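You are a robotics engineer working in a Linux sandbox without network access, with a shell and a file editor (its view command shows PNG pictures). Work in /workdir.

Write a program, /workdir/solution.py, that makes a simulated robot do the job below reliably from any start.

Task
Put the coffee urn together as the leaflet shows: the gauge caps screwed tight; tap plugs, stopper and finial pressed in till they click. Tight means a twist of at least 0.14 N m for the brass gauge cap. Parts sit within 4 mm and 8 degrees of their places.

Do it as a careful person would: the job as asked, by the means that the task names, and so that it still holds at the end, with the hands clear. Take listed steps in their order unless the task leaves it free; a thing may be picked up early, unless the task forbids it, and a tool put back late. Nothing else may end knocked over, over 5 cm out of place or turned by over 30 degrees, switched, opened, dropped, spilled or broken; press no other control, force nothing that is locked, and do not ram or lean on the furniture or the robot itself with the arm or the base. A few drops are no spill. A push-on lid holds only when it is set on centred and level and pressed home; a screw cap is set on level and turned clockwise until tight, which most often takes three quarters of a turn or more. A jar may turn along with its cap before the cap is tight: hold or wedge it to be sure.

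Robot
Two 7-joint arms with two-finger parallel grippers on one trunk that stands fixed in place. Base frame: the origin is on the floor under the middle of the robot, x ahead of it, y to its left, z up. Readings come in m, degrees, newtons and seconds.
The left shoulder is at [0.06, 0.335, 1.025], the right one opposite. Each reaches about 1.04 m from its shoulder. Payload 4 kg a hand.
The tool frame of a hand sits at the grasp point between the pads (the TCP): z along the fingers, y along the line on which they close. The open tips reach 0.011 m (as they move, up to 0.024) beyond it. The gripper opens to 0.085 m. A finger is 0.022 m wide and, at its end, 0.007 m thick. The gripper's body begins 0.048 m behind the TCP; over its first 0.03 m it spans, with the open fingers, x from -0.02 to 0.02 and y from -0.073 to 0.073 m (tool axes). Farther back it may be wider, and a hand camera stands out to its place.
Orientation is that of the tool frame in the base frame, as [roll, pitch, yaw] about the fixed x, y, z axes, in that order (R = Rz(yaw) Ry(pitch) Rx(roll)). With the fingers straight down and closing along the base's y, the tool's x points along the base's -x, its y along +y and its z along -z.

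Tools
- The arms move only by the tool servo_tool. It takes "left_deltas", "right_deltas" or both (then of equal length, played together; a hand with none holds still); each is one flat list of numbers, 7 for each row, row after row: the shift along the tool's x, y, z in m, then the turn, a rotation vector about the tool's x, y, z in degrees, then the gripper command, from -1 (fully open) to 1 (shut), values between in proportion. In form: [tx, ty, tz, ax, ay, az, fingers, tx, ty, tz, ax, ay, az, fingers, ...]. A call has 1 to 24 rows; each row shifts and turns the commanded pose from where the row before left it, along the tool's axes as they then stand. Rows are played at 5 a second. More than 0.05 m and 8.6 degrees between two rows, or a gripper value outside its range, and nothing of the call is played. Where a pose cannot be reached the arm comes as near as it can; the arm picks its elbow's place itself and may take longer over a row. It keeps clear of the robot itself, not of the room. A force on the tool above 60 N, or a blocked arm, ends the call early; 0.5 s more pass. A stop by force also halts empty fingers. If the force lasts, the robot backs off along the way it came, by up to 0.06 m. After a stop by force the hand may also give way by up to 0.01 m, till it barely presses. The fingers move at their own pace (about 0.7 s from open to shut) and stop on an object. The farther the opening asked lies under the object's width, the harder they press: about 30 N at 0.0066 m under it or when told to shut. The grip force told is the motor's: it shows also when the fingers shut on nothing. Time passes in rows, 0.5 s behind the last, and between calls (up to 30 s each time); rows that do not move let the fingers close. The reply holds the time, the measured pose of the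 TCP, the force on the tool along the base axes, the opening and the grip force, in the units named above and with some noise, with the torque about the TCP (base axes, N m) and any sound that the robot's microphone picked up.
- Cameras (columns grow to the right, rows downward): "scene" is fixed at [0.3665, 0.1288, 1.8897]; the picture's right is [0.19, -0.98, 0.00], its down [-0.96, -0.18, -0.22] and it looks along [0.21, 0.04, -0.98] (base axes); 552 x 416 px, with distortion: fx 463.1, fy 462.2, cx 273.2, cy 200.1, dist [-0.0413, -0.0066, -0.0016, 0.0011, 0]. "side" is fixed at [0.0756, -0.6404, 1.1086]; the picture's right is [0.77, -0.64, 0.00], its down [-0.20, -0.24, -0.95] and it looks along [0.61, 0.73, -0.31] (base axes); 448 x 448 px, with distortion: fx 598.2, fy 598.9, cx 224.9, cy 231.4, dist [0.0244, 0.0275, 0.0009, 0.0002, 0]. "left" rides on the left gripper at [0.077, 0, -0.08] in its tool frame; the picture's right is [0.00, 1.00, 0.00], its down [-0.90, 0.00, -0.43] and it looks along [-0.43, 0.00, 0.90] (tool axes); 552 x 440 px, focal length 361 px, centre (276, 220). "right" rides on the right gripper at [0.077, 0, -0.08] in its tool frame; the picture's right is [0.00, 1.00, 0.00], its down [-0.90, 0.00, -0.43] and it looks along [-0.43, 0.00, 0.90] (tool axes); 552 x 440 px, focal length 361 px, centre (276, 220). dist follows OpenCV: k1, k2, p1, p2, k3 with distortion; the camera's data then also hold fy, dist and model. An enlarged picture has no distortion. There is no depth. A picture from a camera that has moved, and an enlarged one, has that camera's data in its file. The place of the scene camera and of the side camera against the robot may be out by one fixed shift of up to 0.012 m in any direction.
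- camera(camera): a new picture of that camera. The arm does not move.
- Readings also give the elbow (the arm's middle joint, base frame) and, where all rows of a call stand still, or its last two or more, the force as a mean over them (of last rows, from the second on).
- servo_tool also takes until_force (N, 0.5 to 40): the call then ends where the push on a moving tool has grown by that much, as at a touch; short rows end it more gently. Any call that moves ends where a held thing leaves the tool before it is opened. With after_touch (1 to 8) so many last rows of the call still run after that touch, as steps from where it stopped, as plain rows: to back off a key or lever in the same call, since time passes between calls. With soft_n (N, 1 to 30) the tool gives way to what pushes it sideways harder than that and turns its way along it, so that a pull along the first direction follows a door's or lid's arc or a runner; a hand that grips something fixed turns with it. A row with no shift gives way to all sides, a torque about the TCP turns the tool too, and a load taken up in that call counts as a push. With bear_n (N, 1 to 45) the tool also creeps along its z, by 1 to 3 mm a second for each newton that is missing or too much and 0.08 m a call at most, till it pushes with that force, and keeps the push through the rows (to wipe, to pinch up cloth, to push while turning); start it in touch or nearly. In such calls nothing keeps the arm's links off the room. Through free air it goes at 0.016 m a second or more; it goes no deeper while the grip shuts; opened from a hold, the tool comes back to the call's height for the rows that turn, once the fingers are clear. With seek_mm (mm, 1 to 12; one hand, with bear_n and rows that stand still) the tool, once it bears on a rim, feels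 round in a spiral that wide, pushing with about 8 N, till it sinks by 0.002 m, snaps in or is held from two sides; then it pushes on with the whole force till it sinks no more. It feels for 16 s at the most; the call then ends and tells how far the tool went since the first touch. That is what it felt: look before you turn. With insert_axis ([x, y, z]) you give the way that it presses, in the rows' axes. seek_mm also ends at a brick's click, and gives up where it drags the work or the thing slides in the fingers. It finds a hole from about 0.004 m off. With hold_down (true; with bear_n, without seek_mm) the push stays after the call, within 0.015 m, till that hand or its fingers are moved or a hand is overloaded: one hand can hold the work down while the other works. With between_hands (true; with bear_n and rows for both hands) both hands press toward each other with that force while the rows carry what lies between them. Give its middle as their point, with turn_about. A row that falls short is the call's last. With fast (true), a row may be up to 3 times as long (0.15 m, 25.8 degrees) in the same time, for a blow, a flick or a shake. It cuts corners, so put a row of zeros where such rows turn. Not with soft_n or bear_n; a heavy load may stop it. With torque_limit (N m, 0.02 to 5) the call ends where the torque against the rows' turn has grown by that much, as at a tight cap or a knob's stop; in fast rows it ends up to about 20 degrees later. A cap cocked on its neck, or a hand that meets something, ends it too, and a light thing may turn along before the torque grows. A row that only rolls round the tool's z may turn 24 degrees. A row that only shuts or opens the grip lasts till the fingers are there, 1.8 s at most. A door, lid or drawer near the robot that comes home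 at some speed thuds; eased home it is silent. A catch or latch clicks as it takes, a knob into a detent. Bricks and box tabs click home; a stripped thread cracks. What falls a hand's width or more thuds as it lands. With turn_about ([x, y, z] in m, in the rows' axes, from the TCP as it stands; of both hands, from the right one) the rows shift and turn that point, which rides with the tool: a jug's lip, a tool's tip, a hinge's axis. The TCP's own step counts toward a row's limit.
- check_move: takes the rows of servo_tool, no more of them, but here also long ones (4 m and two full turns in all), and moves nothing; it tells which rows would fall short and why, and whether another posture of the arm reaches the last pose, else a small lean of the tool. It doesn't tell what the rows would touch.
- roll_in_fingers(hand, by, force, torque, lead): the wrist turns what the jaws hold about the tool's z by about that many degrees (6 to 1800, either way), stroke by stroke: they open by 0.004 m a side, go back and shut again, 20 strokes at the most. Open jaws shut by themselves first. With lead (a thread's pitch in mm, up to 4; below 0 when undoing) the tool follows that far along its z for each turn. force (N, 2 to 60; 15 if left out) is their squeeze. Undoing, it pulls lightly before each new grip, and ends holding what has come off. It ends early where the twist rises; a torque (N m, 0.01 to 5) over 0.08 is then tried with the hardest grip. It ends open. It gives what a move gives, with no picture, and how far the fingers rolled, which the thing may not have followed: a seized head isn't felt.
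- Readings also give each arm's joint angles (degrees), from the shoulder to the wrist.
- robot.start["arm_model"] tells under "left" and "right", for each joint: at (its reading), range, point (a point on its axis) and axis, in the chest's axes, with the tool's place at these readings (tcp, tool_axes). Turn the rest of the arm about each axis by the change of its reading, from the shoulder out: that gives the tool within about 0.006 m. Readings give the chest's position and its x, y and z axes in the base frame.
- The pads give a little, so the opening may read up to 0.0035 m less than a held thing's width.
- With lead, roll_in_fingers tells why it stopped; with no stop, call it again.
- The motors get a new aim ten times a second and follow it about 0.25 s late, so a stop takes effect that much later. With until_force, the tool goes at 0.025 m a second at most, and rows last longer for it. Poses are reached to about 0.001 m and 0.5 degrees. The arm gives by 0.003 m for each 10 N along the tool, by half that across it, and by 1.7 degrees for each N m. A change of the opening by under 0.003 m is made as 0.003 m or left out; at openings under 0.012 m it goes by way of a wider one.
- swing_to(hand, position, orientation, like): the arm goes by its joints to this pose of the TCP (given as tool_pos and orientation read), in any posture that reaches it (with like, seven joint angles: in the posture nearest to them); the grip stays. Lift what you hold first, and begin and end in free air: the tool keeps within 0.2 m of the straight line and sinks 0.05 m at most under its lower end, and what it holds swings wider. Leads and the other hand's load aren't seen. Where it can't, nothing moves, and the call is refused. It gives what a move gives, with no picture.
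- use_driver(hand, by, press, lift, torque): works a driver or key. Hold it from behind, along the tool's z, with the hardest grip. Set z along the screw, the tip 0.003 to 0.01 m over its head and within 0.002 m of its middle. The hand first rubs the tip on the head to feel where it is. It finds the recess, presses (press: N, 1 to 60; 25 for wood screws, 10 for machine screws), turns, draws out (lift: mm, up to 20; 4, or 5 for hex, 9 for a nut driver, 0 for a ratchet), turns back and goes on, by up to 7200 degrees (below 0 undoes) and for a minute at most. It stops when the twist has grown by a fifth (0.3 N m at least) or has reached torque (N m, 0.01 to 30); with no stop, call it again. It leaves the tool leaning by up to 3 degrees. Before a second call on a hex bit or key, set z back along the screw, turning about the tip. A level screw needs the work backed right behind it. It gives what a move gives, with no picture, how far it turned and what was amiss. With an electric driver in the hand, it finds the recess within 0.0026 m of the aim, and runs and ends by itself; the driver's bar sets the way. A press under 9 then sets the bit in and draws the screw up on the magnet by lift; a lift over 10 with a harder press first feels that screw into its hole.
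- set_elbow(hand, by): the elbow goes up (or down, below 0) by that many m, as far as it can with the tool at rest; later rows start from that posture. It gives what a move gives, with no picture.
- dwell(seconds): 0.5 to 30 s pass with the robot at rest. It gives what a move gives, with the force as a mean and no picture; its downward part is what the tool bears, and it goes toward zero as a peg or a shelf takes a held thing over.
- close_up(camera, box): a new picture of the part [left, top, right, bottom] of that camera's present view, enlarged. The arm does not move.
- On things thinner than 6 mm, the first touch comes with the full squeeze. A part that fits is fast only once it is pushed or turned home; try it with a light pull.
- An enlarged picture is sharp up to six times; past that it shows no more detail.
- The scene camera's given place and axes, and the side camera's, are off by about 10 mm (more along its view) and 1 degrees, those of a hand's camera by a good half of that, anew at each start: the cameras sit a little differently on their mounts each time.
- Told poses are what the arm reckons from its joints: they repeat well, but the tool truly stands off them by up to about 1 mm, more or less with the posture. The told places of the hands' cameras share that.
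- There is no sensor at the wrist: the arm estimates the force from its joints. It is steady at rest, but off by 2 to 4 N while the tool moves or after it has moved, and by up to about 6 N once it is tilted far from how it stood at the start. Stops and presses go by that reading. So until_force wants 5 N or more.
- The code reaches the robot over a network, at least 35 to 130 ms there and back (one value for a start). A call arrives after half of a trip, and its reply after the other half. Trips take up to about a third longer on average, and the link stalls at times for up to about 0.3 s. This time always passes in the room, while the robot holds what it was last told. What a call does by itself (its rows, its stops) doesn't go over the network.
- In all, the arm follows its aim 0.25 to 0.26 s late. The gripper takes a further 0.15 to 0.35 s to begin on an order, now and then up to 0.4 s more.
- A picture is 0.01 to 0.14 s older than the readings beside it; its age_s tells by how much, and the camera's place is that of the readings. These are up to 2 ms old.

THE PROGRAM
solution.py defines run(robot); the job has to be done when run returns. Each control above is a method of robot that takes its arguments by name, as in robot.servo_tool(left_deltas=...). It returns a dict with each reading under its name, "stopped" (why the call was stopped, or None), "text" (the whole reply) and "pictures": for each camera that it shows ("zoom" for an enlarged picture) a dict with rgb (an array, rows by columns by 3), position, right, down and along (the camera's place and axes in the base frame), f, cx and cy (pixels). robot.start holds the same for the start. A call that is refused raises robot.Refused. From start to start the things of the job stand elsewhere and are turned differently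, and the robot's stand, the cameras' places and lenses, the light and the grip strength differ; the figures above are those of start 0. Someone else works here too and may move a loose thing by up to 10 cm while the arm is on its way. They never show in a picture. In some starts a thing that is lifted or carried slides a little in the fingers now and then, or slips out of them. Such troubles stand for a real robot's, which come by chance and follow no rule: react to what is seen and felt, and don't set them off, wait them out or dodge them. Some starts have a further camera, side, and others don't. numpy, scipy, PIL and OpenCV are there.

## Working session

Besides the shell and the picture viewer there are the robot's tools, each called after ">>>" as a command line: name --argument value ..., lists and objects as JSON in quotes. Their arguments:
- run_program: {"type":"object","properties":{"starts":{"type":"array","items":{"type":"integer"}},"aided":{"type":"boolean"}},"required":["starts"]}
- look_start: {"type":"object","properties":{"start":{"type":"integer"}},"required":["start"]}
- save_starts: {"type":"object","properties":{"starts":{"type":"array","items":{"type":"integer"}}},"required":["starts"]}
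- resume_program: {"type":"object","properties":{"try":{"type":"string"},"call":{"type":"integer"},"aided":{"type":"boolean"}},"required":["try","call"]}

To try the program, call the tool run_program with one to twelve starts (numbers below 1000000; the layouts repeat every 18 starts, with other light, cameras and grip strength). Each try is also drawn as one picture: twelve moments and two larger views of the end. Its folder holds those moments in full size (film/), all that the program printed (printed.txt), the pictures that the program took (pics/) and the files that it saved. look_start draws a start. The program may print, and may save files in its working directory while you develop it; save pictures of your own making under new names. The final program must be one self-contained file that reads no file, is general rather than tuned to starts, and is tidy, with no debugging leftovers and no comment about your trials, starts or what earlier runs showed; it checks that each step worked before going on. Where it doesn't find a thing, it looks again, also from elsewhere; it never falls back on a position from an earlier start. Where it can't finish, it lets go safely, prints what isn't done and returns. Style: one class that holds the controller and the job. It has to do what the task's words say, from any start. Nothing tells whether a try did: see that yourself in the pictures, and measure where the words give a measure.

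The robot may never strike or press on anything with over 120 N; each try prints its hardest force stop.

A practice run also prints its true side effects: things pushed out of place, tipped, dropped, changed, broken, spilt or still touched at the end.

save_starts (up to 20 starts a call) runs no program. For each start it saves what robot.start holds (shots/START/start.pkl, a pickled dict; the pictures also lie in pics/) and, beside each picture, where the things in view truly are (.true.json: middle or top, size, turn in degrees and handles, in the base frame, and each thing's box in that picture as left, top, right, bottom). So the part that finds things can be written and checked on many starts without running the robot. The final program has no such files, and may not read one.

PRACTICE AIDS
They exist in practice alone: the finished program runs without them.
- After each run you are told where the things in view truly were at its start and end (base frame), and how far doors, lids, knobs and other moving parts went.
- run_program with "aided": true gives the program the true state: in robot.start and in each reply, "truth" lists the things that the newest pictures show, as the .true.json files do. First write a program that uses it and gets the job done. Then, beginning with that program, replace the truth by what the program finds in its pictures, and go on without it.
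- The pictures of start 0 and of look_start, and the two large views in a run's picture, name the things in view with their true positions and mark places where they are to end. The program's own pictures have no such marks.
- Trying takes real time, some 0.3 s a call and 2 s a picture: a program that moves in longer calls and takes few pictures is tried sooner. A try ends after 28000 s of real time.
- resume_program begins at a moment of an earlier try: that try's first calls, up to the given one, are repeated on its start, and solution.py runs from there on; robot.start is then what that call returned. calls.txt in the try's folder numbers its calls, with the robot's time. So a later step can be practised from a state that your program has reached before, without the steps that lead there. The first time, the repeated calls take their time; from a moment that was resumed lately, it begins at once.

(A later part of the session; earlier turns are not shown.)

```bash
cd /workdir; cat src/c_vision.py
```

```text
# ---------------------------------------------------------------- finding shapes in pictures

def developed(rgb, white):
    """A picture's tones for finding edges, and its hues. The fourth tone is the faint green by which glass shows."""
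    logs = np.log((cv2.GaussianBlur(rgb.astype(np.float32), (0, 0), 0.7) + 6) / (white + 6))
    hues = np.dstack([logs[..., 0] - logs[..., 1], logs[..., 1] - logs[..., 2], logs.max(2)])
    green = np.clip(-0.03 - hues[..., 0], 0, 0.08) * np.clip(hues[..., 2] + 1.4, 0, 1)
    tone = np.dstack([np.sqrt(rgb / 255 + 0.01), 2 * green]).astype(np.float32)
    return dict(rgb=rgb, hues=hues, tone=tone, smooth=cv2.GaussianBlur(tone, (0, 0), 0.7), fields={})


def eye_of(view):
    return apply(view.tool, view.mount[:3, 3])


def pixels(view, pose, points):
    seen = apply(inverse(view.tool @ view.mount) @ pose, points)
    return view.centre + view.f * seen[..., :2] / np.maximum(seen[..., 2:], 1.0)


def pixel_size(view, pose):
    """Millimetres for a pixel at the place of the pose."""
    return max(apply(inverse(view.tool @ view.mount), pose[:3, 3])[2], 60.0) / view.f


def sample(image, places):
    """The image at places (..., ..., 2); zero outside it."""
    return cv2.remap(image, (places - 0.5).astype(np.float32), None, cv2.INTER_LINEAR)


def framed(view, places, margin):
    """Which places lie inside the picture by the margin."""
    return ((places > margin) & (places < np.subtract(view.rgb.shape[1::-1], margin))).all(-1)


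def screened(points, eye, others, margin):
    """Which points any of the others, given as (shape, pose) and grown by the margin, hide from the eye."""
    result = np.zeros(len(points), bool)
    for form, pose in others:
        result |= hidden(form, apply(inverse(pose), points), apply(inverse(pose), eye), margin)
    return result


def in_sight(view, form, pose, points, others):
    """Which points of the shape show in the picture; others are (shape, pose) that may hide them."""
    screens = [(form, pose), (view.gripper, view.tool), *others]
    return framed(view, pixels(view, pose, points), 4) & ~screened(apply(pose, points), eye_of(view), screens, -0.4)


def outline(view, form, pose, spacing, others=()):
    """The edge points of the shape that show in the picture, and their normals there."""
    eye = apply(inverse(pose), eye_of(view))
    points, directions = edge_points(form, eye, spacing)
    seen = in_sight(view, form, pose, points, others)
    points, directions = points[seen], directions[seen]
    along = pixels(view, pose, points + 0.1 * directions) - pixels(view, pose, points)
    along /= np.linalg.norm(along, axis=1, keepdims=True) + 1e-12
    return points, along[:, ::-1] * (1, -1)


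def edge_field(view, step):
    """Edge direction (as a doubled angle) times a saturating strength, for a search in steps of so many pixels."""
    step = round(max(step, 0.7) * 2) / 2
    if step not in view.fields:
        sigma = max(0.7, step / 3)
        tone = cv2.GaussianBlur(view.tone, (0, 0), sigma)
        gx, gy = (cv2.Sobel(tone, cv2.CV_32F, dx, 1 - dx, scale=(sigma + 0.5) / 8) for dx in (1, 0))
        xx, yy, xy = ((a * b).sum(2) for a, b in ((gx, gx), (gy, gy), (gx, gy)))
        field = np.dstack([xx - yy, 2 * xy]) / (xx + yy + EDGE_CONTRAST ** 2)[..., None]
        view.fields[step] = cv2.GaussianBlur(field, (0, 0), step / 2.5)
    return view.fields[step]


def match(view, form, pose, shifts, step, others=()):
    """How well the picture's edges agree with the shape at the pose, for each shift along its axes."""
    scale = pixel_size(view, pose)
    points, normals = outline(view, form, pose, max(2 * step, 4 * scale), others)
    if len(points) < 12:
        return np.zeros(len(shifts))
    doubled = np.c_[normals[:, 0] ** 2 - normals[:, 1] ** 2, 2 * normals[:, 0] * normals[:, 1]]
    found = sample(edge_field(view, step / scale), pixels(view, pose, points + shifts[:, None]))
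    return np.einsum('snk,nk->s', found, doubled) / len(points)


def colour_mask(view, colour):
    """One where the picture shows the colour, zero elsewhere."""
    if colour not in view.fields:
        low, high = np.array(COLOURS[colour]).T
        view.fields[colour] = ((view.hues > low) & (view.hues < high)).all(2).astype(np.float32)
    return view.fields[colour]


def tint(view, form, pose, shifts, others=()):
    """The share of the shape's spots that show its colour, for each shift along its axes."""
    spots = form.spots[in_sight(view, form, pose, form.spots, others)]
    if len(spots) == 0:
        return np.ones(len(shifts))
    return sample(colour_mask(view, form.colour), pixels(view, pose, spots + shifts[:, None])).mean(1)


def agreement(view, form, pose, shifts, step, others=()):
    """How well edges and colours together bear out the shape, for each shift along its axes."""
    return match(view, form, pose, shifts, step, others) * (1 + tint(view, form, pose, shifts, others))


def grid(reach, step):
    """Shifts up to the reach along each of three axes."""
    axes = [np.arange(-(r // step), r // step + 1) * step for r in reach]
    return np.stack(np.meshgrid(*axes), -1).reshape(-1, 3).astype(float)


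def scan(view, form, anchors, shifts, step, others=(), peaks=1):
    """The likeliest poses of the shape around each anchor (shifts along the base's axes), the best first."""
    found = []
    for anchor in anchors:
        own = shifts @ anchor[:3, :3]
        share = tint(view, form, anchor, own, others)
        own, share = own[share > 0.4], share[share > 0.4]
        scores = match(view, form, anchor, own, step, others) * share if len(own) else share
        for _ in range(peaks):
            if scores.max(initial=0) > 0:
                best = own[scores.argmax()]
                found.append((scores.max(), anchor @ pose_of(best)))
                scores[np.linalg.norm(own - best, axis=1) < 15] = 0
    return sorted(found, key=lambda item: -item[0])


def home_in(view, form, pose, reach, step, turn=(0, 0, 0), others=(), pivot=(0, 0, 0)):
    """The best pose within a reach along the shape's axes and a turn either way, in ever finer steps."""
    reach, turn = np.array(reach, float), np.array(turn, float)
    size = np.linalg.norm(edge_points(form, UP * 1000, 6)[0] - pivot, axis=1).max()
    while True:
        shifts, turn_step = grid(reach, step), np.degrees(1.5 * step / size)
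        count = int(np.linalg.norm(turn) / turn_step + 0.5)
        trials = [nudged(pose, np.r_[0, 0, 0, turn * k / max(count, 1)], pivot) for k in range(-count, count + 1)]
        scores = np.array([agreement(view, form, trial, shifts, step, others) for trial in trials])
        best, shift = np.unravel_index(scores.argmax(), scores.shape)
        pose = trials[best] @ pose_of(shifts[shift])
        if step < 1.5 * pixel_size(view, pose) or step < 0.7:
            return pose
        turn *= min(1, turn_step / (np.linalg.norm(turn) + 1e-9))
        reach, step = np.minimum(reach, 1.01 * step), step / 2


def likeness(view, form, pose, others=()):
    """From 0 to 1: how well the picture's edges and colours bear out the shape at this pose."""
    here = np.zeros((1, 3))
    edges = match(view, form, pose, here, max(1.5 * pixel_size(view, pose), 0.6), others)[0]
    return edges * min(1.0, 0.1 + 1.3 * tint(view, form, pose, here, others)[0])


def share_in_sight(view, form, pose, others=()):
    """The share of the shape's edges that neither the picture's border nor another thing hides."""
    eye = apply(inverse(pose), eye_of(view))
    points = edge_points(form, eye, 4)[0]
    return in_sight(view, form, pose, points, others).sum() / max((~hidden(form, points, eye, -0.4)).sum(), 1)


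def nearest_edges(view, form, pose, reach, others=()):
    """For each edge point of the shape, the clearest edge of the picture within reach (mm) across it."""
    scale = pixel_size(view, pose)
    points, normals = outline(view, form, pose, 4 * scale, others)
    if len(points) == 0:
        return SimpleNamespace(points=points, normals=normals, places=normals, scale=scale)
    places = pixels(view, pose, points)
    width = max(1.5, reach / scale)
    offsets = np.arange(-width - 1, width + 1.01, 0.5)
    across = places[:, None] + offsets[:, None] * normals[:, None]
    along = (normals[:, ::-1] * (1, -1))[:, None]
    profile = sum(sample(view.smooth, across + k * along) for k in (-1.5, 0, 1.5)) / 3
    slope, offsets = np.linalg.norm(profile[:, 2:] - profile[:, :-2], axis=2), offsets[1:-1]
    before, here, after = slope[:, :-2], slope[:, 1:-1], slope[:, 2:]
    merit = np.where((here >= before) & (here > after), here, 0) * np.exp(-(offsets[1:-1] / width) ** 2)
    best = np.arange(len(points)), merit.argmax(1)
    bend = before[best] - 2 * here[best] + after[best] - 1e-9
    offset = offsets[1:-1][best[1]] + np.clip(0.25 * (before[best] - after[best]) / bend, -0.25, 0.25)
    clear = merit.max(1) > 0.6 * EDGE_CONTRAST
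    return SimpleNamespace(points=points[clear], normals=normals[clear], scale=scale,
                           places=(places + offset[:, None] * normals)[clear])


def misfit(view, pose, edges):
    """Millimetres by which each edge point lies beside its edge in the picture."""
    return ((pixels(view, pose, edges.points) - edges.places) * edges.normals).sum(1) * edges.scale


def robust_step(residuals, values, spreads, tolerance):
    """One outlier-proof least-squares step; each value is drawn toward zero by its spread."""
    start = residuals(values)
    free = np.flatnonzero(spreads)
    slopes = np.array([residuals(values + 0.01 * np.eye(len(values))[k]) - start for k in free]).T / 0.01
    prior = 1 / np.asarray(spreads, float)[free] ** 2
    change = np.zeros(len(free))
    for _ in range(8):
        weights = 1 / (1 + ((start + slopes @ change) / tolerance) ** 2) ** 2 / EDGE_NOISE ** 2
        change = -np.linalg.solve((slopes.T * weights) @ slopes + np.diag(prior),
                                  slopes.T @ (weights * start) + prior * values[free])
    values = values.copy()
    values[free] += change
    return values


def refine(views, form, pose, spreads, others=(), pivot=(0, 0, 0), reaches=(1.0, 0.7, 0.5)):
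    """The pose fitted to the edges in the pictures; the spreads tell how freely it may shift and turn."""
    def misfits(change):
        return np.concatenate([misfit(view, nudged(pose, change, pivot), own) for view, own in zip(views, edges)])

    change = np.zeros(6)
    for reach in reaches:
        edges = [nearest_edges(view, form, nudged(pose, change, pivot), reach, others) for view in views]
        if sum(len(own.points) for own in edges) < 8:
            return pose
        change = robust_step(misfits, change, spreads, max(reach, 1.5 * edges[0].scale) / 2)
    return nudged(pose, change, pivot)


def find_fingers(views, width):
    """The pose in which the fingers appear in the first view, by their light strips in all views laid over it."""
    view = altered(views[0], smooth=np.mean([view.smooth for view in views], 0))
    light, pose, sight = view.smooth[..., :3].mean(2), view.tool, view.mount[:3, 2]

    def contrast(trial, shifts, inset):
        inside, outside = (pixels(view, trial, strip_border(width, way) + shifts[:, None]) for way in (inset, -inset))
        steps, seen = np.clip(sample(light, inside) - sample(light, outside), -0.1, 0.1), framed(view, outside, 2)
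        return np.where(seen, steps, 0.05).mean(1)

    for reach, step, inset, turns in (((20, 18, 27), 1.5, 1.8, [0]), ((4, 4, 4), 0.5, 1.0, np.arange(-2, 2.1, 0.5)),
                                      ((1.5, 1.5, 1.5), 0.25, 0.4, np.arange(-0.6, 0.7, 0.2))):
        shifts = grid(reach, step)
        trials = [nudged(pose, np.r_[0, 0, 0, sight * turn]) for turn in turns]
        scores = np.array([contrast(trial, shifts, inset) for trial in trials])
        best, shift = np.unravel_index(scores.argmax(), scores.shape)
        pose = trials[best] @ pose_of(shifts[shift])
    return refine([altered(view, gripper=shape())], view.gripper, pose, [3, 3, 3, 1, 1, 1], reaches=(0.7, 0.5, 0.4))


def fit_in_fingers(view, form, known, others, wide):
    """The pose of a held part that may have slid since it was known, and its likeness."""
    spot = apply(inverse(known) @ view.tool, (0, 0, 12))
    sight = spot - apply(inverse(known) @ view.tool, view.mount[:3, 3])
    sight /= np.linalg.norm(sight)
    across = np.cross(sight, (0, 1, 0))
    if wide:
        sway = 2.0 if abs(spot[1]) > 20 else 0.3
        spreads = [2, 0.4, 2, sway, 1.5, sway]
        starts = [home_in(view, form, known, (6, 0, 7.5), 1.5, (0, 0, 0), others, spot),
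                  home_in(view, form, known, (4, 0, 4), 2, (3.5 * sway, 0, 0), others, spot)]
    else:
        spreads = [2, 0.4, 2, 0.3, 0.4, 0]
        shifts = np.outer(np.arange(-7, 7.1, 0.5), across)
        starts = [known @ pose_of(shifts[agreement(view, form, known, shifts, 1, others).argmax()])]
    fits = [refine([view], form, pose, spreads, others, spot) for pose in (known, *starts)]
    qualities = [likeness(view, form, pose, others) - 0.04 * (pose is not fits[0]) for pose in fits]
    pose = fits[np.argmax(qualities)]
    if not wide:  # A small part's size in the picture tells too little of its distance.
        pose = pose @ pose_of(sight * (sight @ (apply(inverse(pose) @ known, spot) - spot)))
    return pose, max(qualities)


def triangulate(first, second, form, pose, depths, others=()):
    """The pose as fitted in the first view, moved along the line of sight to where the second bears it out best."""
    sight = pose[:3, 3] - eye_of(first)
    trials = [shifted(pose, sight / sight[2] * depth) for depth in depths]
    fits = [refine([second], form, trial, [0.4, 0.4, 0.1, 0, 0, 0], others, reaches=(0.5,)) for trial in trials]
    qualities = [likeness(second, form, fit, others) for fit in fits]
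    return trials[np.argmax(qualities)], max(qualities)


def grid_sits(view, tray, pose, others):
    """Whether the black grid shows at this pose, with the tray's bright rim uncovered on all four sides of it."""
    black, shifts = colour_mask(view, 'black'), grid((2, 2, 0), 0.5)[:, None]
    covered = [sample(black, pixels(view, tray, np.linspace(*side, 16)[4:-4] + shifts)).mean(1).min()
               for side in frame(-68.5, 68.5, -34.5, 34.5, 20)]
    print('   rims', covered, tint(view, SHAPES['grid'], pose, np.zeros((1, 3)), others)[0])  #DEV
    return max(covered) < 0.6 and tint(view, SHAPES['grid'], pose, np.zeros((1, 3)), others)[0] > 0.7


def plausibility(views, kind, pose, shifts, step, floor):
    """The views' agreement with a part for each shift along its axes, less where it would sink into the floor."""
    sunk = floor - 2 - apply(pose, skin_of(kind))[:, 2].min() - shifts @ pose[2, :3]
    return sum(agreement(view, FALLEN_SHAPES[kind], pose, shifts, step) for view in views) - 0.04 * np.maximum(sunk, 0)


def climb(views, kind, pose, floor):
    """A part's pose, shifted and turned freely in ever finer steps for as long as the views bear it out better."""
    axes = np.eye(3)[:3 if kind in OBLONG else 2]
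    step, swing = search_step(kind), np.degrees(1 / radius_of(kind))
    for _ in range(25):
        shifts, turns = grid((step,) * 3, step), np.r_[[(0, 0, 0)], axes, -axes] * step * swing
        trials = [nudged(pose, np.r_[0, 0, 0, turn], middle_of(kind)) for turn in turns]
        scores = np.array([plausibility(views, kind, trial, shifts, 1.5 * step, floor) for trial in trials])
        best, shift = np.unravel_index(scores.argmax(), scores.shape)
        if scores.max() > scores[0, len(shifts) // 2] + 0.005:
            pose = trials[best] @ pose_of(shifts[shift])
        elif step < 1:
            break
        else:
            step /= 2
    spreads = np.r_[1, 1, 1, swing * axes.sum(0)]
    return refine(views, SHAPES[kind], pose, spreads, pivot=middle_of(kind))


def fit_freely(views, kind, guesses, floor):
    """The pose that two views bear out best, from scored guesses that lack the depth in the first."""
    fits = []
    for score, pose in guesses:
        sight = middle_of(kind) - apply(inverse(pose), eye_of(views[0]))
        shifts = np.outer(np.arange(-1, 1, 0.03) * (radius_of(kind) + 15), sight / np.linalg.norm(sight))
        scores = plausibility(views[1:], kind, pose, shifts, search_step(kind), floor) / 2
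        fits.append((score + scores.max(), pose @ pose_of(shifts[scores.argmax()])))
    poses = [climb(views, kind, pose, floor) for _, pose in sorted(fits, key=lambda fit: -fit[0])[:8]]
    return max(poses, key=lambda pose: plausibility(views, kind, pose, np.zeros((1, 3)), 1, floor)[0])


def calibrate(views, urn_poses, fingers):
    """The camera's true seat on the hand and the urn's pose, from how the urn and the fingers appeared."""
    urn_marks = np.array(circle(198, 75, 4) + [(*at, z) for at in GAUGES for z in (116, 195)]
                         + [(*at, 108) for at in TAPS] + [(*FILLER, 186)])
    finger_marks = np.array([(10, y, z) for y in (-46, 46) for z in (-15, 8)])
    told, first = views[0].mount, upright(*urn_poses[0][:3, 3], yaw_of(urn_poses[0]))
    # The unknowns: shift and turn of the camera, shift and turn of the urn, and a roll of the fingers' fit.
    spreads = np.array([7, 7, 7, 0.8, 0.8, 0.8, 30, 30, 30, 0.1, 0.1, 10, 0.1])

    def errors(view, mount, pose, appeared, marks):
        change = pixels(altered(view, mount=mount), pose, marks) - pixels(view, appeared, marks)
        return change.ravel() * pixel_size(view, appeared @ pose_of(marks.mean(0)))

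    def residuals(values):
        mount, urn = nudged(told, values[:6]), nudged(first, values[6:12])
        rolled = nudged(fingers, np.r_[0, 0, 0, told[:3, 2] * values[12]], finger_marks.mean(0))
        return np.concatenate([errors(view, mount, urn, pose, urn_marks) for view, pose in zip(views, urn_poses)]
                              + 3 * [4 * errors(views[0], mount, views[0].tool, rolled, finger_marks)]
                              + [0.5 * values / spreads])

    fit = least_squares(residuals, np.zeros(13), loss='soft_l1', f_scale=1.0)
    return nudged(told, fit.x[:6]), nudged(first, fit.x[6:12]), np.sqrt(np.mean(fit.fun[:-13] ** 2))
```

```bash
cd /workdir; cat src/d_robot.py
```

```text
class UrnBuilder:
    """Drives both arms and puts the coffee urn together."""

    def __init__(self, robot):
        self.robot = robot
        self.state = robot.start
        self.fingers = {hand: 85.0 for hand in SIDES}
        self.mounts = {hand: inverse(self.tool(hand)) @ self.told_camera(robot.start['pictures'][hand])
                       for hand in SIDES}
        self.aims = {hand: None for hand in SIDES}
        self.whites = {}
        self.table = TABLE.z
        self.things = []
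        self.last_seen = dict.fromkeys(SHAPES, MIDDLE)
        self.fallen = set()
        self.held = None
        self.clicked = False
        self.awkward = []

    # ------------------------------------------------------------ arms

    def call(self, control, **arguments):
        try:
            reply = getattr(self.robot, control)(**arguments)
        except self.robot.Refused as refusal:
            raise RuntimeError(f'{control} was refused: {refusal}') from refusal
        if 'left_tool_pos' in reply:
            self.state = reply
        self.clicked |= 'snap' in reply['text']
        return reply

    def tool(self, hand):
        axes = Rotation.from_euler('xyz', self.state[f'{hand}_orientation'], degrees=True).as_matrix()
        return pose_of(1000 * np.array(self.state[f'{hand}_tool_pos']), axes)

    def width(self, hand):
        return 1000 * self.state[f'{hand}_width']

    def grips_something(self, hand):
        """Whether the fingers bear on a thing that keeps them from the opening asked."""
        if self.fingers[hand] == 0:
            return self.width(hand) > 1.2
        return self.state[f'{hand}_gripper_force'] > 1.2

    def origin(self, hand):
        """Where the next rows begin: at the tool, or at its last aim if something holds it back from there."""
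        return self.tool(hand) if self.aims[hand] is None else self.aims[hand]

    def rows(self, hand, poses):
        """One row of servo_tool for each pose."""
        rows = []
        for start, end in zip([self.origin(hand), *poses], poses):
            step = inverse(start) @ end
            turn = Rotation.from_matrix(step[:3, :3]).as_rotvec(degrees=True)
            rows.append([*step[:3, 3] / 1000, *turn, np.clip(1 - self.fingers[hand] / 42.5, -1, 1)])
        return np.array(rows)

    def move(self, hand, *goals, step=35.0, **options):
        """Goes straight from goal to goal, with a short rest at each; gives the last reply."""
        poses = []
        for start, goal in zip([self.origin(hand), *goals], goals):
            poses += between(start, goal, step) + [goal]
        rows = self.rows(hand, poses)
        for first in range(0, len(rows), 24):
            reply = self.call('servo_tool', **{f'{hand}_deltas': rows[first:first + 24].ravel().tolist()}, **options)
            if reply['stopped']:
                break
        held_back = 'until_force' in options and gap_between(self.tool(hand), goals[-1])[0] > 2.2
        self.aims[hand] = goals[-1] if held_back and not reply['stopped'] and 'out of reach' not in reply['text'] else None
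        self.trace(hand, goals[-1], reply)  #DEV
        return reply

    def go(self, hand, *goals, **options):
        """A move through free air that has to arrive."""
        reply = self.move(hand, *goals, **options)
        if not reply['stopped'] and gap_between(self.tool(hand), goals[-1])[0] > 3:
            self.call('dwell', seconds=1.0)
            self.aims[hand] = None
        distance, angle = gap_between(self.tool(hand), goals[-1])
        if reply['stopped'] or distance > 6 or angle > 3:
            raise RuntimeError(f'the {hand} hand did not get where it should: {reply["stopped"] or "out of reach"}')

    def ease_off(self, hand):
        """Takes the aim back to the height at which something holds the tool."""
        aim = self.aims[hand]
        if aim is not None:
            self.move(hand, shifted(aim, UP * (self.tool(hand) - aim)[2, 3]), step=8)

    def feel_for_hole(self, hand):
        """Bears down lightly and feels round in a spiral till the tool sinks."""
        self.aims[hand] = None
        rows = self.rows(hand, [self.tool(hand)] * 2)
        reply = self.call('servo_tool', **{f'{hand}_deltas': rows.ravel().tolist()}, bear_n=9, seek_mm=3,
                          insert_axis=(-UP @ self.tool(hand)[:3, :3]).tolist())
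        self.trace(hand, None, reply, 'bear')  #DEV
        return reply

    def set_fingers(self, hand, width):
        self.fingers[hand] = width
        row = self.rows(hand, [self.tool(hand)])[0]
        reply = self.call('servo_tool', **{f'{hand}_deltas': [0.0] * 6 + [float(row[6])]})
        self.trace(hand, None, reply)  #DEV
        return reply

    def swing(self, hand, pose, like=EASY_POSTURE):
        angles = Rotation.from_matrix(pose[:3, :3]).as_euler('xyz', degrees=True)
        self.call('swing_to', hand=hand, position=(pose[:3, 3] / 1000).tolist(), orientation=angles.tolist(), like=like)
        self.aims[hand] = None
        self.trace(hand, pose, self.state, 'swing')  #DEV

    def overhead(self, hand, pose):
        """The pose raised above everything on the table."""
        return self.within_reach(hand, shifted(pose, UP * max(FREE_HEIGHT - pose[2, 3], 0)))

    def within_reach(self, hand, pose):
        """The pose, drawn in level toward the shoulder as far as the arm's length asks."""
        wrist = apply(pose, (0, 0, -310)) - SHOULDERS[hand]
        room = np.sqrt(max(705 ** 2 - wrist[2] ** 2, 1)) / np.hypot(*wrist[:2])
        return shifted(pose, wrist * (1, 1, 0) * min(room - 1, 0))

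    def park(self, hand):
        """Takes the hand out of the way and unwinds its arm."""
        if self.tool(hand)[2, 3] < FREE_HEIGHT - 15:
            self.move(hand, self.overhead(hand, self.tool(hand)))
        self.swing(hand, pose_of((470, 70 + 340 * SIDES[hand], FREE_HEIGHT), hand_axes(0, 25)))

    # ------------------------------------------------------------ keeping clear

    def obstacles(self, *without):
        return [(SHAPES[thing.kind], thing.pose) for thing in self.things
                if not any(thing is other for other in (*without, self.held))]

    def gaps(self, points, poses, obstacles, within):
        """Distances from points that ride with the tool through these poses to each solid near them."""
        points = np.vstack([apply(pose, points) for pose in poses])
        heights = points[:, 2].copy()
        over_table = heights.min() - self.table - 0.5
        gaps = [within if over_table > 0 else over_table]
        for form, pose in obstacles:
            low = points[heights < apply(pose, form.corners)[:, 2].max() + within]
            gaps += gaps_to(form, apply(inverse(pose), low), within)
        return np.array(gaps)

    def strain(self, hand, poses):
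        """A cost for poses near the ends of the arm's reach, turned far from its line, or like some that failed."""
        cost = 0.0
        for pose in poses:
            wrist, tcp = apply(pose, [(0, 0, -310), (0, 0, 0)]) - SHOULDERS[hand]
            span, facing = np.linalg.norm(wrist), np.cross(pose[:3, 1], -UP)
            aside = np.degrees(np.arctan2(np.cross(tcp, facing)[2], tcp[:2] @ facing[:2]))
            if not (275 if self.held else 285) < span < 712 or abs(aside) > 160:
                return np.inf
            cost = max(cost, (aside / 35) ** 2 + max(span - 660, 350 - span, 0) / 12)
        failures = [gap_between(poses[-1], pose) for other, pose in self.awkward if other == hand]
        return cost + 15 * sum(distance < 80 and angle < 20 for distance, angle in failures)

    def relief(self):
        """For each 5 mm square of the floor, the height above which a hand or its load passes safely."""
        unseen = [skin_of(kind)[:, 2].max() for kind in SURE if self.missing(kind)]
        heights = np.full((400, 400), self.table + max([30.0, *unseen]))
        for thing in self.things:
            if thing is not self.held:
                points = apply(thing.pose, skin_of(thing.kind))
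                np.maximum.at(heights, squares(points), points[:, 2])
        return cv2.dilate(heights, cv2.getStructuringElement(cv2.MORPH_ELLIPSE, (9, 9))) + 20

    def way_to(self, hand, goal):
        """Poses that lead to the goal over the things in the way; a load stays as low as they allow."""
        start, points = self.tool(hand), hand_skin(round(max(self.width(hand), self.fingers[hand])))
        stations, relief = [start, *between(start, goal, 30, 12)], self.relief()
        lowest = np.array([pose[2, 3] for pose in stations])
        if self.held:
            points = np.r_[points, apply(self.held.in_hand, skin_of(self.held.kind))]
            lowest[1:-1] = lowest.min()
        for _ in range(2):
            clouds = [apply(pose, points) - UP * pose[2, 3] for pose in stations]
            needs = np.pad([(relief[squares(cloud)] - cloud[:, 2]).max() for cloud in clouds], 1)
            heights = np.max([needs[:-2], needs[1:-1], needs[2:], lowest], axis=0)
            heights = np.minimum(np.maximum.accumulate(heights), np.maximum.accumulate(heights[::-1])[::-1])
            stations = [self.within_reach(hand, shifted(pose, UP * (height - pose[2, 3])))
                        for pose, height in zip(stations, heights)]
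        places = np.array([pose[:3, 3] for pose in (start, *stations, goal)])
        bends = np.linalg.norm(np.diff(places, 2, axis=0), axis=1) > 4
        steps = np.linalg.norm(places[1:-1, None] - places[[0, -1]], axis=2).min(1) > 2
        return list(itertools.compress(stations, bends & steps)) + [goal]

    def travel(self, hand, goal):
        """Brings the hand to the goal, in another posture of the arm if the present one does not get there."""
        other = 'left' if hand == 'right' else 'right'
        if (self.tool(other)[1, 3] - 70) * SIDES[other] < 300 or self.tool(other)[2, 3] < FREE_HEIGHT - 50:
            self.park(other)
        self.awkward.append((hand, goal))
        for attempt in range(3):
            if attempt == 1:
                self.park(hand)
            if attempt == 2:
                self.swing(hand, self.overhead(hand, goal))
            goals = self.way_to(hand, goal)
            if self.can_follow(hand, goals):
                self.awkward.pop()
                return self.go(hand, *goals)
        raise RuntimeError(f'the {hand} arm cannot reach its goal')

    def can_follow(self, hand, goals):
        reply = self.call('check_move', **{f'{hand}_deltas': self.rows(hand, goals).ravel().tolist()})
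        if 'every row' not in reply['text']: self.note('check', reply['text'])  #DEV
        return 'every row is in reach' in reply['text']

    # ------------------------------------------------------------ looking

    @staticmethod
    def told_camera(picture):
        left, _, right = np.linalg.svd(np.array([picture['right'], picture['down'], picture['along']]).T)
        return pose_of(1000 * np.array(picture['position']), left @ right)

    def look(self, hand, box=None):
        """A picture of the hand's camera, or of a box of its view, ready for fitting shapes."""
        if box is None:
            picture = self.call('camera', camera=hand)['pictures'][hand]
        else:
            picture = self.call('close_up', camera=hand, box=box)['pictures']['zoom']
        rgb = np.asarray(picture['rgb'])
        if hand not in self.whites:
            values = rgb.reshape(-1, 3).astype(np.float32)
            light = values.mean(1)
            plain = (np.ptp(values, axis=1) < 0.3 * light) & (light > np.percentile(light, 40))
            self.whites[hand] = np.median(values[plain], 0)
        view = SimpleNamespace(hand=hand, f=picture['f'], centre=np.array([picture['cx'], picture['cy']]),
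                               tool=self.tool(hand), mount=self.mounts[hand], gripper=gripper_shape(self.width(hand))[0],
                               **developed(rgb, self.whites[hand]))
        self.keep(view)  #DEV
        return view

    def look_closer(self, view, points):
        """An enlarged picture of the part of the view in which these points lie."""
        places = pixels(view, np.eye(4), points)
        size = np.array(view.rgb.shape[1::-1])
        half = size / 2 * np.clip(((np.ptp(places, axis=0) + 24) / size).max(), 0.25, 1)
        middle = np.clip((places.min(0) + places.max(0)) / 2, half, size - half)
        return self.look(view.hand, [int(edge) for edge in (*middle - half, *middle + half)])

    def look_from(self, hand, pose):
        self.fingers[hand] = self.fingers[hand] if self.held else 85.0
        self.travel(hand, pose)
        return self.look(hand)

    def stance(self, hand, eye, heading, tilt):
        """The tool's pose that puts the camera at the eye point."""
        axes = hand_axes(heading, tilt)
        return self.within_reach(hand, pose_of(eye - axes @ self.mounts[hand][:3, 3], axes))

    def viewpoints(self, hand):
        return [self.stance(hand, (x, MIDDLE + y * SIDES[hand], self.table + z), heading * SIDES[hand], tilt)
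                for x, y, z, heading, tilt in VIEWPOINTS]

    def overview(self, hand, number=0):
        """A picture of the hand's half of the table; each number is another viewpoint."""
        return self.look_from(hand, self.viewpoints(hand)[number])

    def view_of_urn(self, hand, aside=15, tilt=40, beside=0):
        """A near picture of the urn, from so many degrees off the arm's line to it, and aimed so far beside it."""
        middle = apply(self.one_of('urn').pose, (-50, beside, 150))
        heading = np.degrees(np.arctan2(*(middle - SHOULDERS[hand])[1::-1])) + aside * SIDES[hand]
        eye = middle - 270 * hand_axes(heading, tilt) @ self.mounts[hand][:3, 2]
        return self.look_from(hand, self.stance(hand, eye, heading, tilt))

    def calibrate_camera(self, hand):
        """Finds how the camera sits on its mount, first by the fingers, then by the urn seen from four places."""
        view = self.overview(hand, 1)
        self.mounts[hand] = view.mount = inverse(find_fingers([view], self.width(hand))) @ view.tool @ view.mount
        if self.one_of('urn') is None:
            self.things.append(SimpleNamespace(kind='urn', seated=True, pose=self.find_urn(view)))
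        urn = self.one_of('urn')
        views = [self.view_of_urn(hand, *where) for where in ((-55, 35, 0), (0, 42, 70), (0, 42, -70), (50, 38, 0))]
        for depths in ((-6, -3, 0, 3, 6), (0,)):
            urns = [max((self.settle(view, urn, shifted(urn.pose, UP * depth), 5) for depth in depths),
                        key=lambda fit: fit[1]) for view in views]
            fingers = find_fingers([*views, view], self.width(hand))
            self.mounts[hand], urn.pose, error = calibrate(views, [fit[0] for fit in urns], fingers)
            self.note('calibrated', hand, [fit[1] for fit in urns], error, urn.pose[:3, 3], yaw_of(urn.pose))  #DEV
            for each in views:
                each.mount = self.mounts[hand]
        self.table = urn.pose[2, 3]
        if error > 0.8:
            raise RuntimeError(f'the {hand} camera does not see the urn clearly')

    def one_of(self, kind):
        return next((thing for thing in self.things if thing.kind == kind), None)

    def find_urn(self, view):
        """The urn's pose, wherever it stands in the view."""
        anchors = [upright(x, y, self.table, yaw) for x in range(600, 861, 65) for y in range(-85, 306, 65)
                   for yaw in range(-40, 41, 8)]
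        urn = self.one_of('urn') or SimpleNamespace(kind='urn')
        fits = [self.settle(view, urn, shifted(pose, UP * depth), 8)
                for _, pose in scan(view, URN, anchors, grid((33, 33, 0), 5), 5)[:4] for depth in (-6, 0, 6)]
        pose, quality = max(fits, key=lambda fit: fit[1])
        self.note('urn', pose[:3, 3], quality)  #DEV
        if quality < 0.3:
            raise RuntimeError('the urn is not to be seen')
        return pose

    def in_front_of(self, view, thing):
        """All that may hide a thing in the view."""
        load = [(SHAPES[self.held.kind], view.tool @ self.held.in_hand)] if self.held else []
        return self.obstacles(thing) + load

    def settle(self, view, thing, pose, reach, pivot=None, by_colour=True):
        """The pose of a thing at rest that lies within reach of a guess, and how well the picture bears it out."""
        bearing, others = pose_of(rotation=pose[:3, :3]), self.in_front_of(view, thing)
        form = warped(SHAPES[thing.kind], bearing)
        if not by_colour:
            form = altered(form, spots=form.spots[:0])
        if thing.kind == 'urn':
            turn, middle, spreads = 0.4 * reach * (reach > 3), (-50, 0, 170), [2, 2, 1, 0.3, 0.3, 0.5]
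        else:
            turn, middle = min(reach * swing_of(thing.kind, pose), 12), middle_of(thing.kind)
            spreads = [2, 2, 0.4, 0, 0, turn]
        pivot = apply(bearing, middle if pivot is None else pivot)
        level = home_in(view, form, pose_of(pose[:3, 3]), (reach, reach, 0), max(reach / 5, 0.8), (0, 0, turn),
                        others, pivot)
        level = refine([view], form, level, spreads, others, pivot)
        quality = likeness(view, form, level, others)
        self.mark(view, SHAPES[thing.kind], level @ bearing, others, quality)  #DEV
        return level @ bearing, quality

    def follow(self, view, thing, reach):
        """A loose thing's pose near where it was, and its likeness; zero if it fits better farther off."""
        pose, quality = self.settle(view, thing, thing.pose, reach)
        if quality < 1.4 * SURE[thing.kind] and thing.kind in (*WIDE, 'rack'):
            for _, far in scan(view, SHAPES[thing.kind], [pose], grid((100, 100, 0), 3), 3, self.obstacles(thing)):
                if gap_between(far, pose)[0] > 5 and self.settle(view, thing, far, 4)[1] > quality + 0.08:
                    return pose, 0.0
        return pose, quality

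    def rack_places(self, kind):
        rack = self.one_of('rack')
        return [rack.pose @ upright(0, y, RACK_FEET[kind]) for y, owner in RACK_HOLES.items() if rack and owner == kind]

    def candidates(self, view, kind):
        """Likely poses of a loose thing that stands upright in its hole or on the table, the best first."""
        form = SHAPES[kind]
        if kind in RACK_FEET:
            shifts, others = grid((1, 1, 0), 1), self.obstacles()
            found = [(tint(view, form, place, shifts, others).max(), place) for place in self.rack_places(kind)]
            return sorted(found, key=lambda item: -item[0])
        tiles = np.array([(x + 30, y + 30, self.table) for x in range(*TABLE.x, 60) for y in range(*TABLE.y, 60)])
        tiles = tiles[framed(view, pixels(view, np.eye(4), tiles), -25)]
        step = 4.5 if kind in (*WIDE, 'rack') else 2.5
        anchors = [upright(*tile, yaw) for tile in tiles for yaw in (np.arange(-90, 90, 6.5) if kind in OBLONG else [0])]
        return scan(view, form, anchors, grid((32, 32, 0), step), step, peaks=2)

    def vacant(self, kind, pose):
        """Whether no known thing stands where a thing with this pose would."""
        points = apply(pose, skin_of(kind))
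        others = [thing for thing in self.things if not (thing.kind == 'rack' and kind in RACK_FEET)]
        return all(np.hypot(*(thing.pose - pose)[:2, 3]) > 10
                   and min(gaps_to(SHAPES[thing.kind], apply(inverse(thing.pose), points), 1), default=1) > -1.4
                   for thing in others if thing is not self.held)

    def missing(self, kind):
        return COUNTS[kind] - sum(thing.kind == kind for thing in self.things)

    def take_stock(self, view):
        """Forgets loose things that have left their places, and searches for the missing ones that have not fallen."""
        for thing in [thing for thing in self.things if not thing.seated and thing is not self.held]:
            if share_in_sight(view, SHAPES[thing.kind], thing.pose, self.obstacles(thing)) > 0.5:
                quality = self.follow(view, thing, 2)[1]
                if quality < 0.6 * SURE[thing.kind]:
                    quality = self.follow(self.look_closer(view, apply(thing.pose, skin_of(thing.kind))), thing, 3)[1]
                if quality < 0.6 * SURE[thing.kind]:
                    self.note('gone', thing.kind, quality)  #DEV
                    self.forget(thing)
        for kind in [kind for kind in SURE if self.missing(kind) and kind not in self.fallen]:
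            tried = []
            for score, pose in self.candidates(view, kind):
                if not self.missing(kind) or len(tried) > 5 or score < 0.08:
                    break
                if all(gap_between(pose, other)[0] > 8 for other in tried) and self.vacant(kind, pose):
                    tried.append(pose)
                    self.confirm(view, kind, pose)

    def confirm(self, view, kind, guess):
        """Enters a candidate among the known things if a closer look bears it out."""
        thing, reach = SimpleNamespace(kind=kind, seated=False), 1.6 if kind in RACK_FEET else 4.5
        pose, rough = self.settle(view, thing, guess, reach)
        if rough < 0.6 * SURE[kind] or share_in_sight(view, SHAPES[kind], pose, self.obstacles()) < 0.4:
            return
        close = self.look_closer(view, apply(pose, skin_of(kind)))
        thing.pose, quality = self.settle(close, thing, guess if kind in RACK_FEET else pose, reach)
        bars = [self.settle(close, SimpleNamespace(kind=rival), pose, reach)[1] + lead
                for rival, lead in RIVALS.get(kind, ())]
        self.note('confirm', kind, thing.pose[:3, 3], rough, quality, bars, self.true(kind, thing.pose))  #DEV
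        if quality > max([SURE[kind], *bars]):
            self.things.append(thing)

    def clues(self, view, kind):
        """Points at which the view shows something unknown that may be a part of this kind, the clearest first."""
        colour, radius, eye = FALLEN_SHAPES[kind].colour, radius_of(kind), eye_of(view)
        floor = np.stack(np.meshgrid(np.arange(*TABLE.x, 3.0), np.arange(*TABLE.y, 3.0), self.table), -1)[:, :, 0]
        signs = np.linalg.norm(edge_field(view, 4), axis=2) + 0.2 if colour == 'grey' else colour_mask(view, colour)
        cells = sample(signs, pixels(view, np.eye(4), floor)) > 0.5
        alike = [(form, pose) for form, pose in self.obstacles() if colour in ('grey', 'black', form.colour)
                 or (colour, form.colour) in (('brass', 'wood'), ('green', 'greenish'))]
        cells[cells] = ~screened(floor[cells], eye, [(view.gripper, view.tool), *alike], 3)
        weights, points = cv2.GaussianBlur(cells.astype(np.float32), (0, 0), radius / 6) * cells, []
        while len(points) < 5 and weights.max() > 0.015:
            spot = floor.reshape(-1, 3)[weights.argmax()]
            weights[np.linalg.norm(floor - spot, axis=2) < radius + 15] = 0
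            ray = np.linspace(spot, eye, 120)
            points.append(ray[min(screened(ray, eye, self.obstacles(), 0).sum() + int(min(radius, 25) / 5), 80)])
        return points

    def search_fallen(self, view, kind):
        """Searches for a part that may lie in any way: at the clues, where it seems to stand upright, and at its seat."""
        form, middle, radius = FALLEN_SHAPES[kind], middle_of(kind), radius_of(kind)
        if kind == 'glass' and any(self.search_hole(view, place) for place in self.rack_places(kind)):
            return
        poses = [pose for _, pose in self.candidates(view, kind)[:8] if self.vacant(kind, pose)][:1]
        poses += [shifted(self.one_of(base).pose @ seat, UP * 10) for part, base, seat in LEAFLET if part == kind]
        taken = [apply(thing.pose, middle) for thing in self.things if thing.kind == kind]
        step, reach, leads = search_step(kind), min(radius + 3, 36), []
        for point in [apply(pose, middle) for pose in poses] + self.clues(view, kind):
            if (all(np.linalg.norm(point - other) > reach * 0.7 + 6 for other in taken)
                    and share_in_sight(view, form, pose_of(point - middle)) > 0.3):
                taken.append(point)
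                region = point + grid((1, 1, 1), 1) * (radius + 10)
                close = self.look_closer(view, region)
                anchors = [pose_of(point - rotation @ middle, rotation) for rotation in orientations(kind)]
                guesses = scan(close, form, anchors, grid((reach, reach, 0), step), step)[:40]
                self.note('lead', kind, point, guesses and guesses[0][0], guesses and self.true(kind, guesses[0][1]))  #DEV
                if guesses and guesses[0][0] > 0.1:
                    leads.append(SimpleNamespace(close=close, region=region, guesses=guesses))
        for lead in sorted(leads, key=lambda lead: -lead.guesses[0][0])[:3]:
            if self.examine(view, kind, lead):
                break

    def search_hole(self, view, place):
        """Searches for a glass that has dropped back into a hole of the rack and may lean there."""
        form, others = altered(SHAPES['glass'], colour='green'), self.obstacles()
        if not self.vacant('glass', place) or share_in_sight(view, form, place, others) < 0.4:
            return False
        close = self.look_closer(view, apply(place, [*circle(104, 35), (0, 0, 0)]))
        anchors = [nudged(place, np.r_[0, 0, 0, turn], UP * 10) for turn in grid((16, 16, 0), 1.5)]
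        for score, pose in scan(close, form, anchors, grid((1, 1, 0), 1), 1.5, others)[:1]:
            self.note('hole', score, lean_of(pose), self.true('glass', pose))  #DEV
            if score > 0.09:
                self.things.append(SimpleNamespace(kind='glass', seated=False, pose=pose))
                return True
        return False

    def examine(self, view, kind, lead):
        """Looks at a lead from a second viewpoint; enters the part among the known things if both views bear it out."""
        form, guess = FALLEN_SHAPES[kind], lead.guesses[0][1]

        def worth(stance):
            other = altered(view, tool=stance)
            rays = np.array([eye_of(view), eye_of(other)]) - guess[:3, 3]
            spread = np.linalg.norm(np.cross(*rays)) / np.linalg.norm(rays, axis=1).prod()
            return share_in_sight(other, form, guess, self.obstacles()) * min(spread, 0.4)

        second = self.look_from(view.hand, max(self.viewpoints(view.hand), key=worth))
        views = lead.close, self.look_closer(second, lead.region)
        pose = fit_freely(views, kind, lead.guesses, self.table)
        qualities = [likeness(each, form, pose, self.obstacles()) for each in views]
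        for each, quality in zip(views, qualities): self.mark(each, form, pose, self.obstacles(), quality)  #DEV
        pose = self.brought_to_rest(kind, pose, eye_of(view))
        self.note('examined', kind, apply(pose, middle_of(kind)), lean_of(pose), qualities, self.could_rest(kind, pose), self.true(kind, pose))  #DEV
        sure = min(SURE[kind], SURE_FALLEN)
        found = np.mean(qualities) > sure and min(qualities) > 0.6 * sure and self.could_rest(kind, pose)
        if found:
            self.things.append(SimpleNamespace(kind=kind, seated=False, pose=pose))
        return found

    def brought_to_rest(self, kind, pose, eye):
        """A measured pose, set right where it is near a lean at which the part rests, or near its floor."""
        lean = min((0, *LEANS.get(kind, ())), key=lambda lean: abs(lean - lean_of(pose)))
        if abs(lean - lean_of(pose)) < 1 + np.degrees(1 / radius_of(kind)):
            axis = np.cross(UP, pose[:3, 2]) @ pose[:3, :3]
            turn = axis / (np.linalg.norm(axis) + 1e-9) * (lean - lean_of(pose))
            pose = nudged(pose, np.r_[0, 0, 0, turn], middle_of(kind))
        holes = [place for place in self.rack_places(kind) if gap_between(place, pose)[0] < 12 and lean_of(pose) < 20]
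        height = apply(pose, skin_of(kind))[:, 2].min() - (holes[0][2, 3] if holes else self.table)
        sight = apply(pose, middle_of(kind)) - eye
        if -5 < height < 2.5 or holes and height < 2.5:
            return shifted(pose, -sight / sight[2] * height)
        raised = (shifted(pose, sight / sight[2] * rise) for rise in np.arange(0, 4.1, 0.5))
        return next((each for each in raised if self.gaps(skin_of(kind), [each], self.obstacles(), 1).min() > -0.3), pose)

    def could_rest(self, kind, pose):
        """Whether a part with this pose would touch the table or a known thing, and lie inside of neither."""
        points = apply(pose, skin_of(kind))
        gaps = [points[:, 2].min() - self.table]
        for thing in self.things:
            gap = min(gaps_to(SHAPES[thing.kind], apply(inverse(thing.pose), points), 6), default=6)
            if thing.kind == kind and np.linalg.norm(apply(thing.pose, middle_of(kind)) - apply(pose, middle_of(kind))) < 8:
                return False
            gaps.append(max(gap, 0) if thing.kind == 'rack' and kind in RACK_FEET and lean_of(pose) < 25 else gap)
        return -5 < min(gaps) < 6

    def carry_along(self, base, pose):
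        """Enters a thing's new pose; what sits on the urn goes along with it."""
        change = pose @ inverse(base.pose)
        for thing in [thing for thing in self.things if thing.seated] if base.kind == 'urn' else [base]:
            thing.pose = change @ thing.pose

    def forget(self, thing, fallen=False):
        if fallen:
            self.fallen.add(thing.kind)
        self.last_seen[thing.kind] = thing.pose[1, 3]
        self.things = [other for other in self.things if other is not thing]
```

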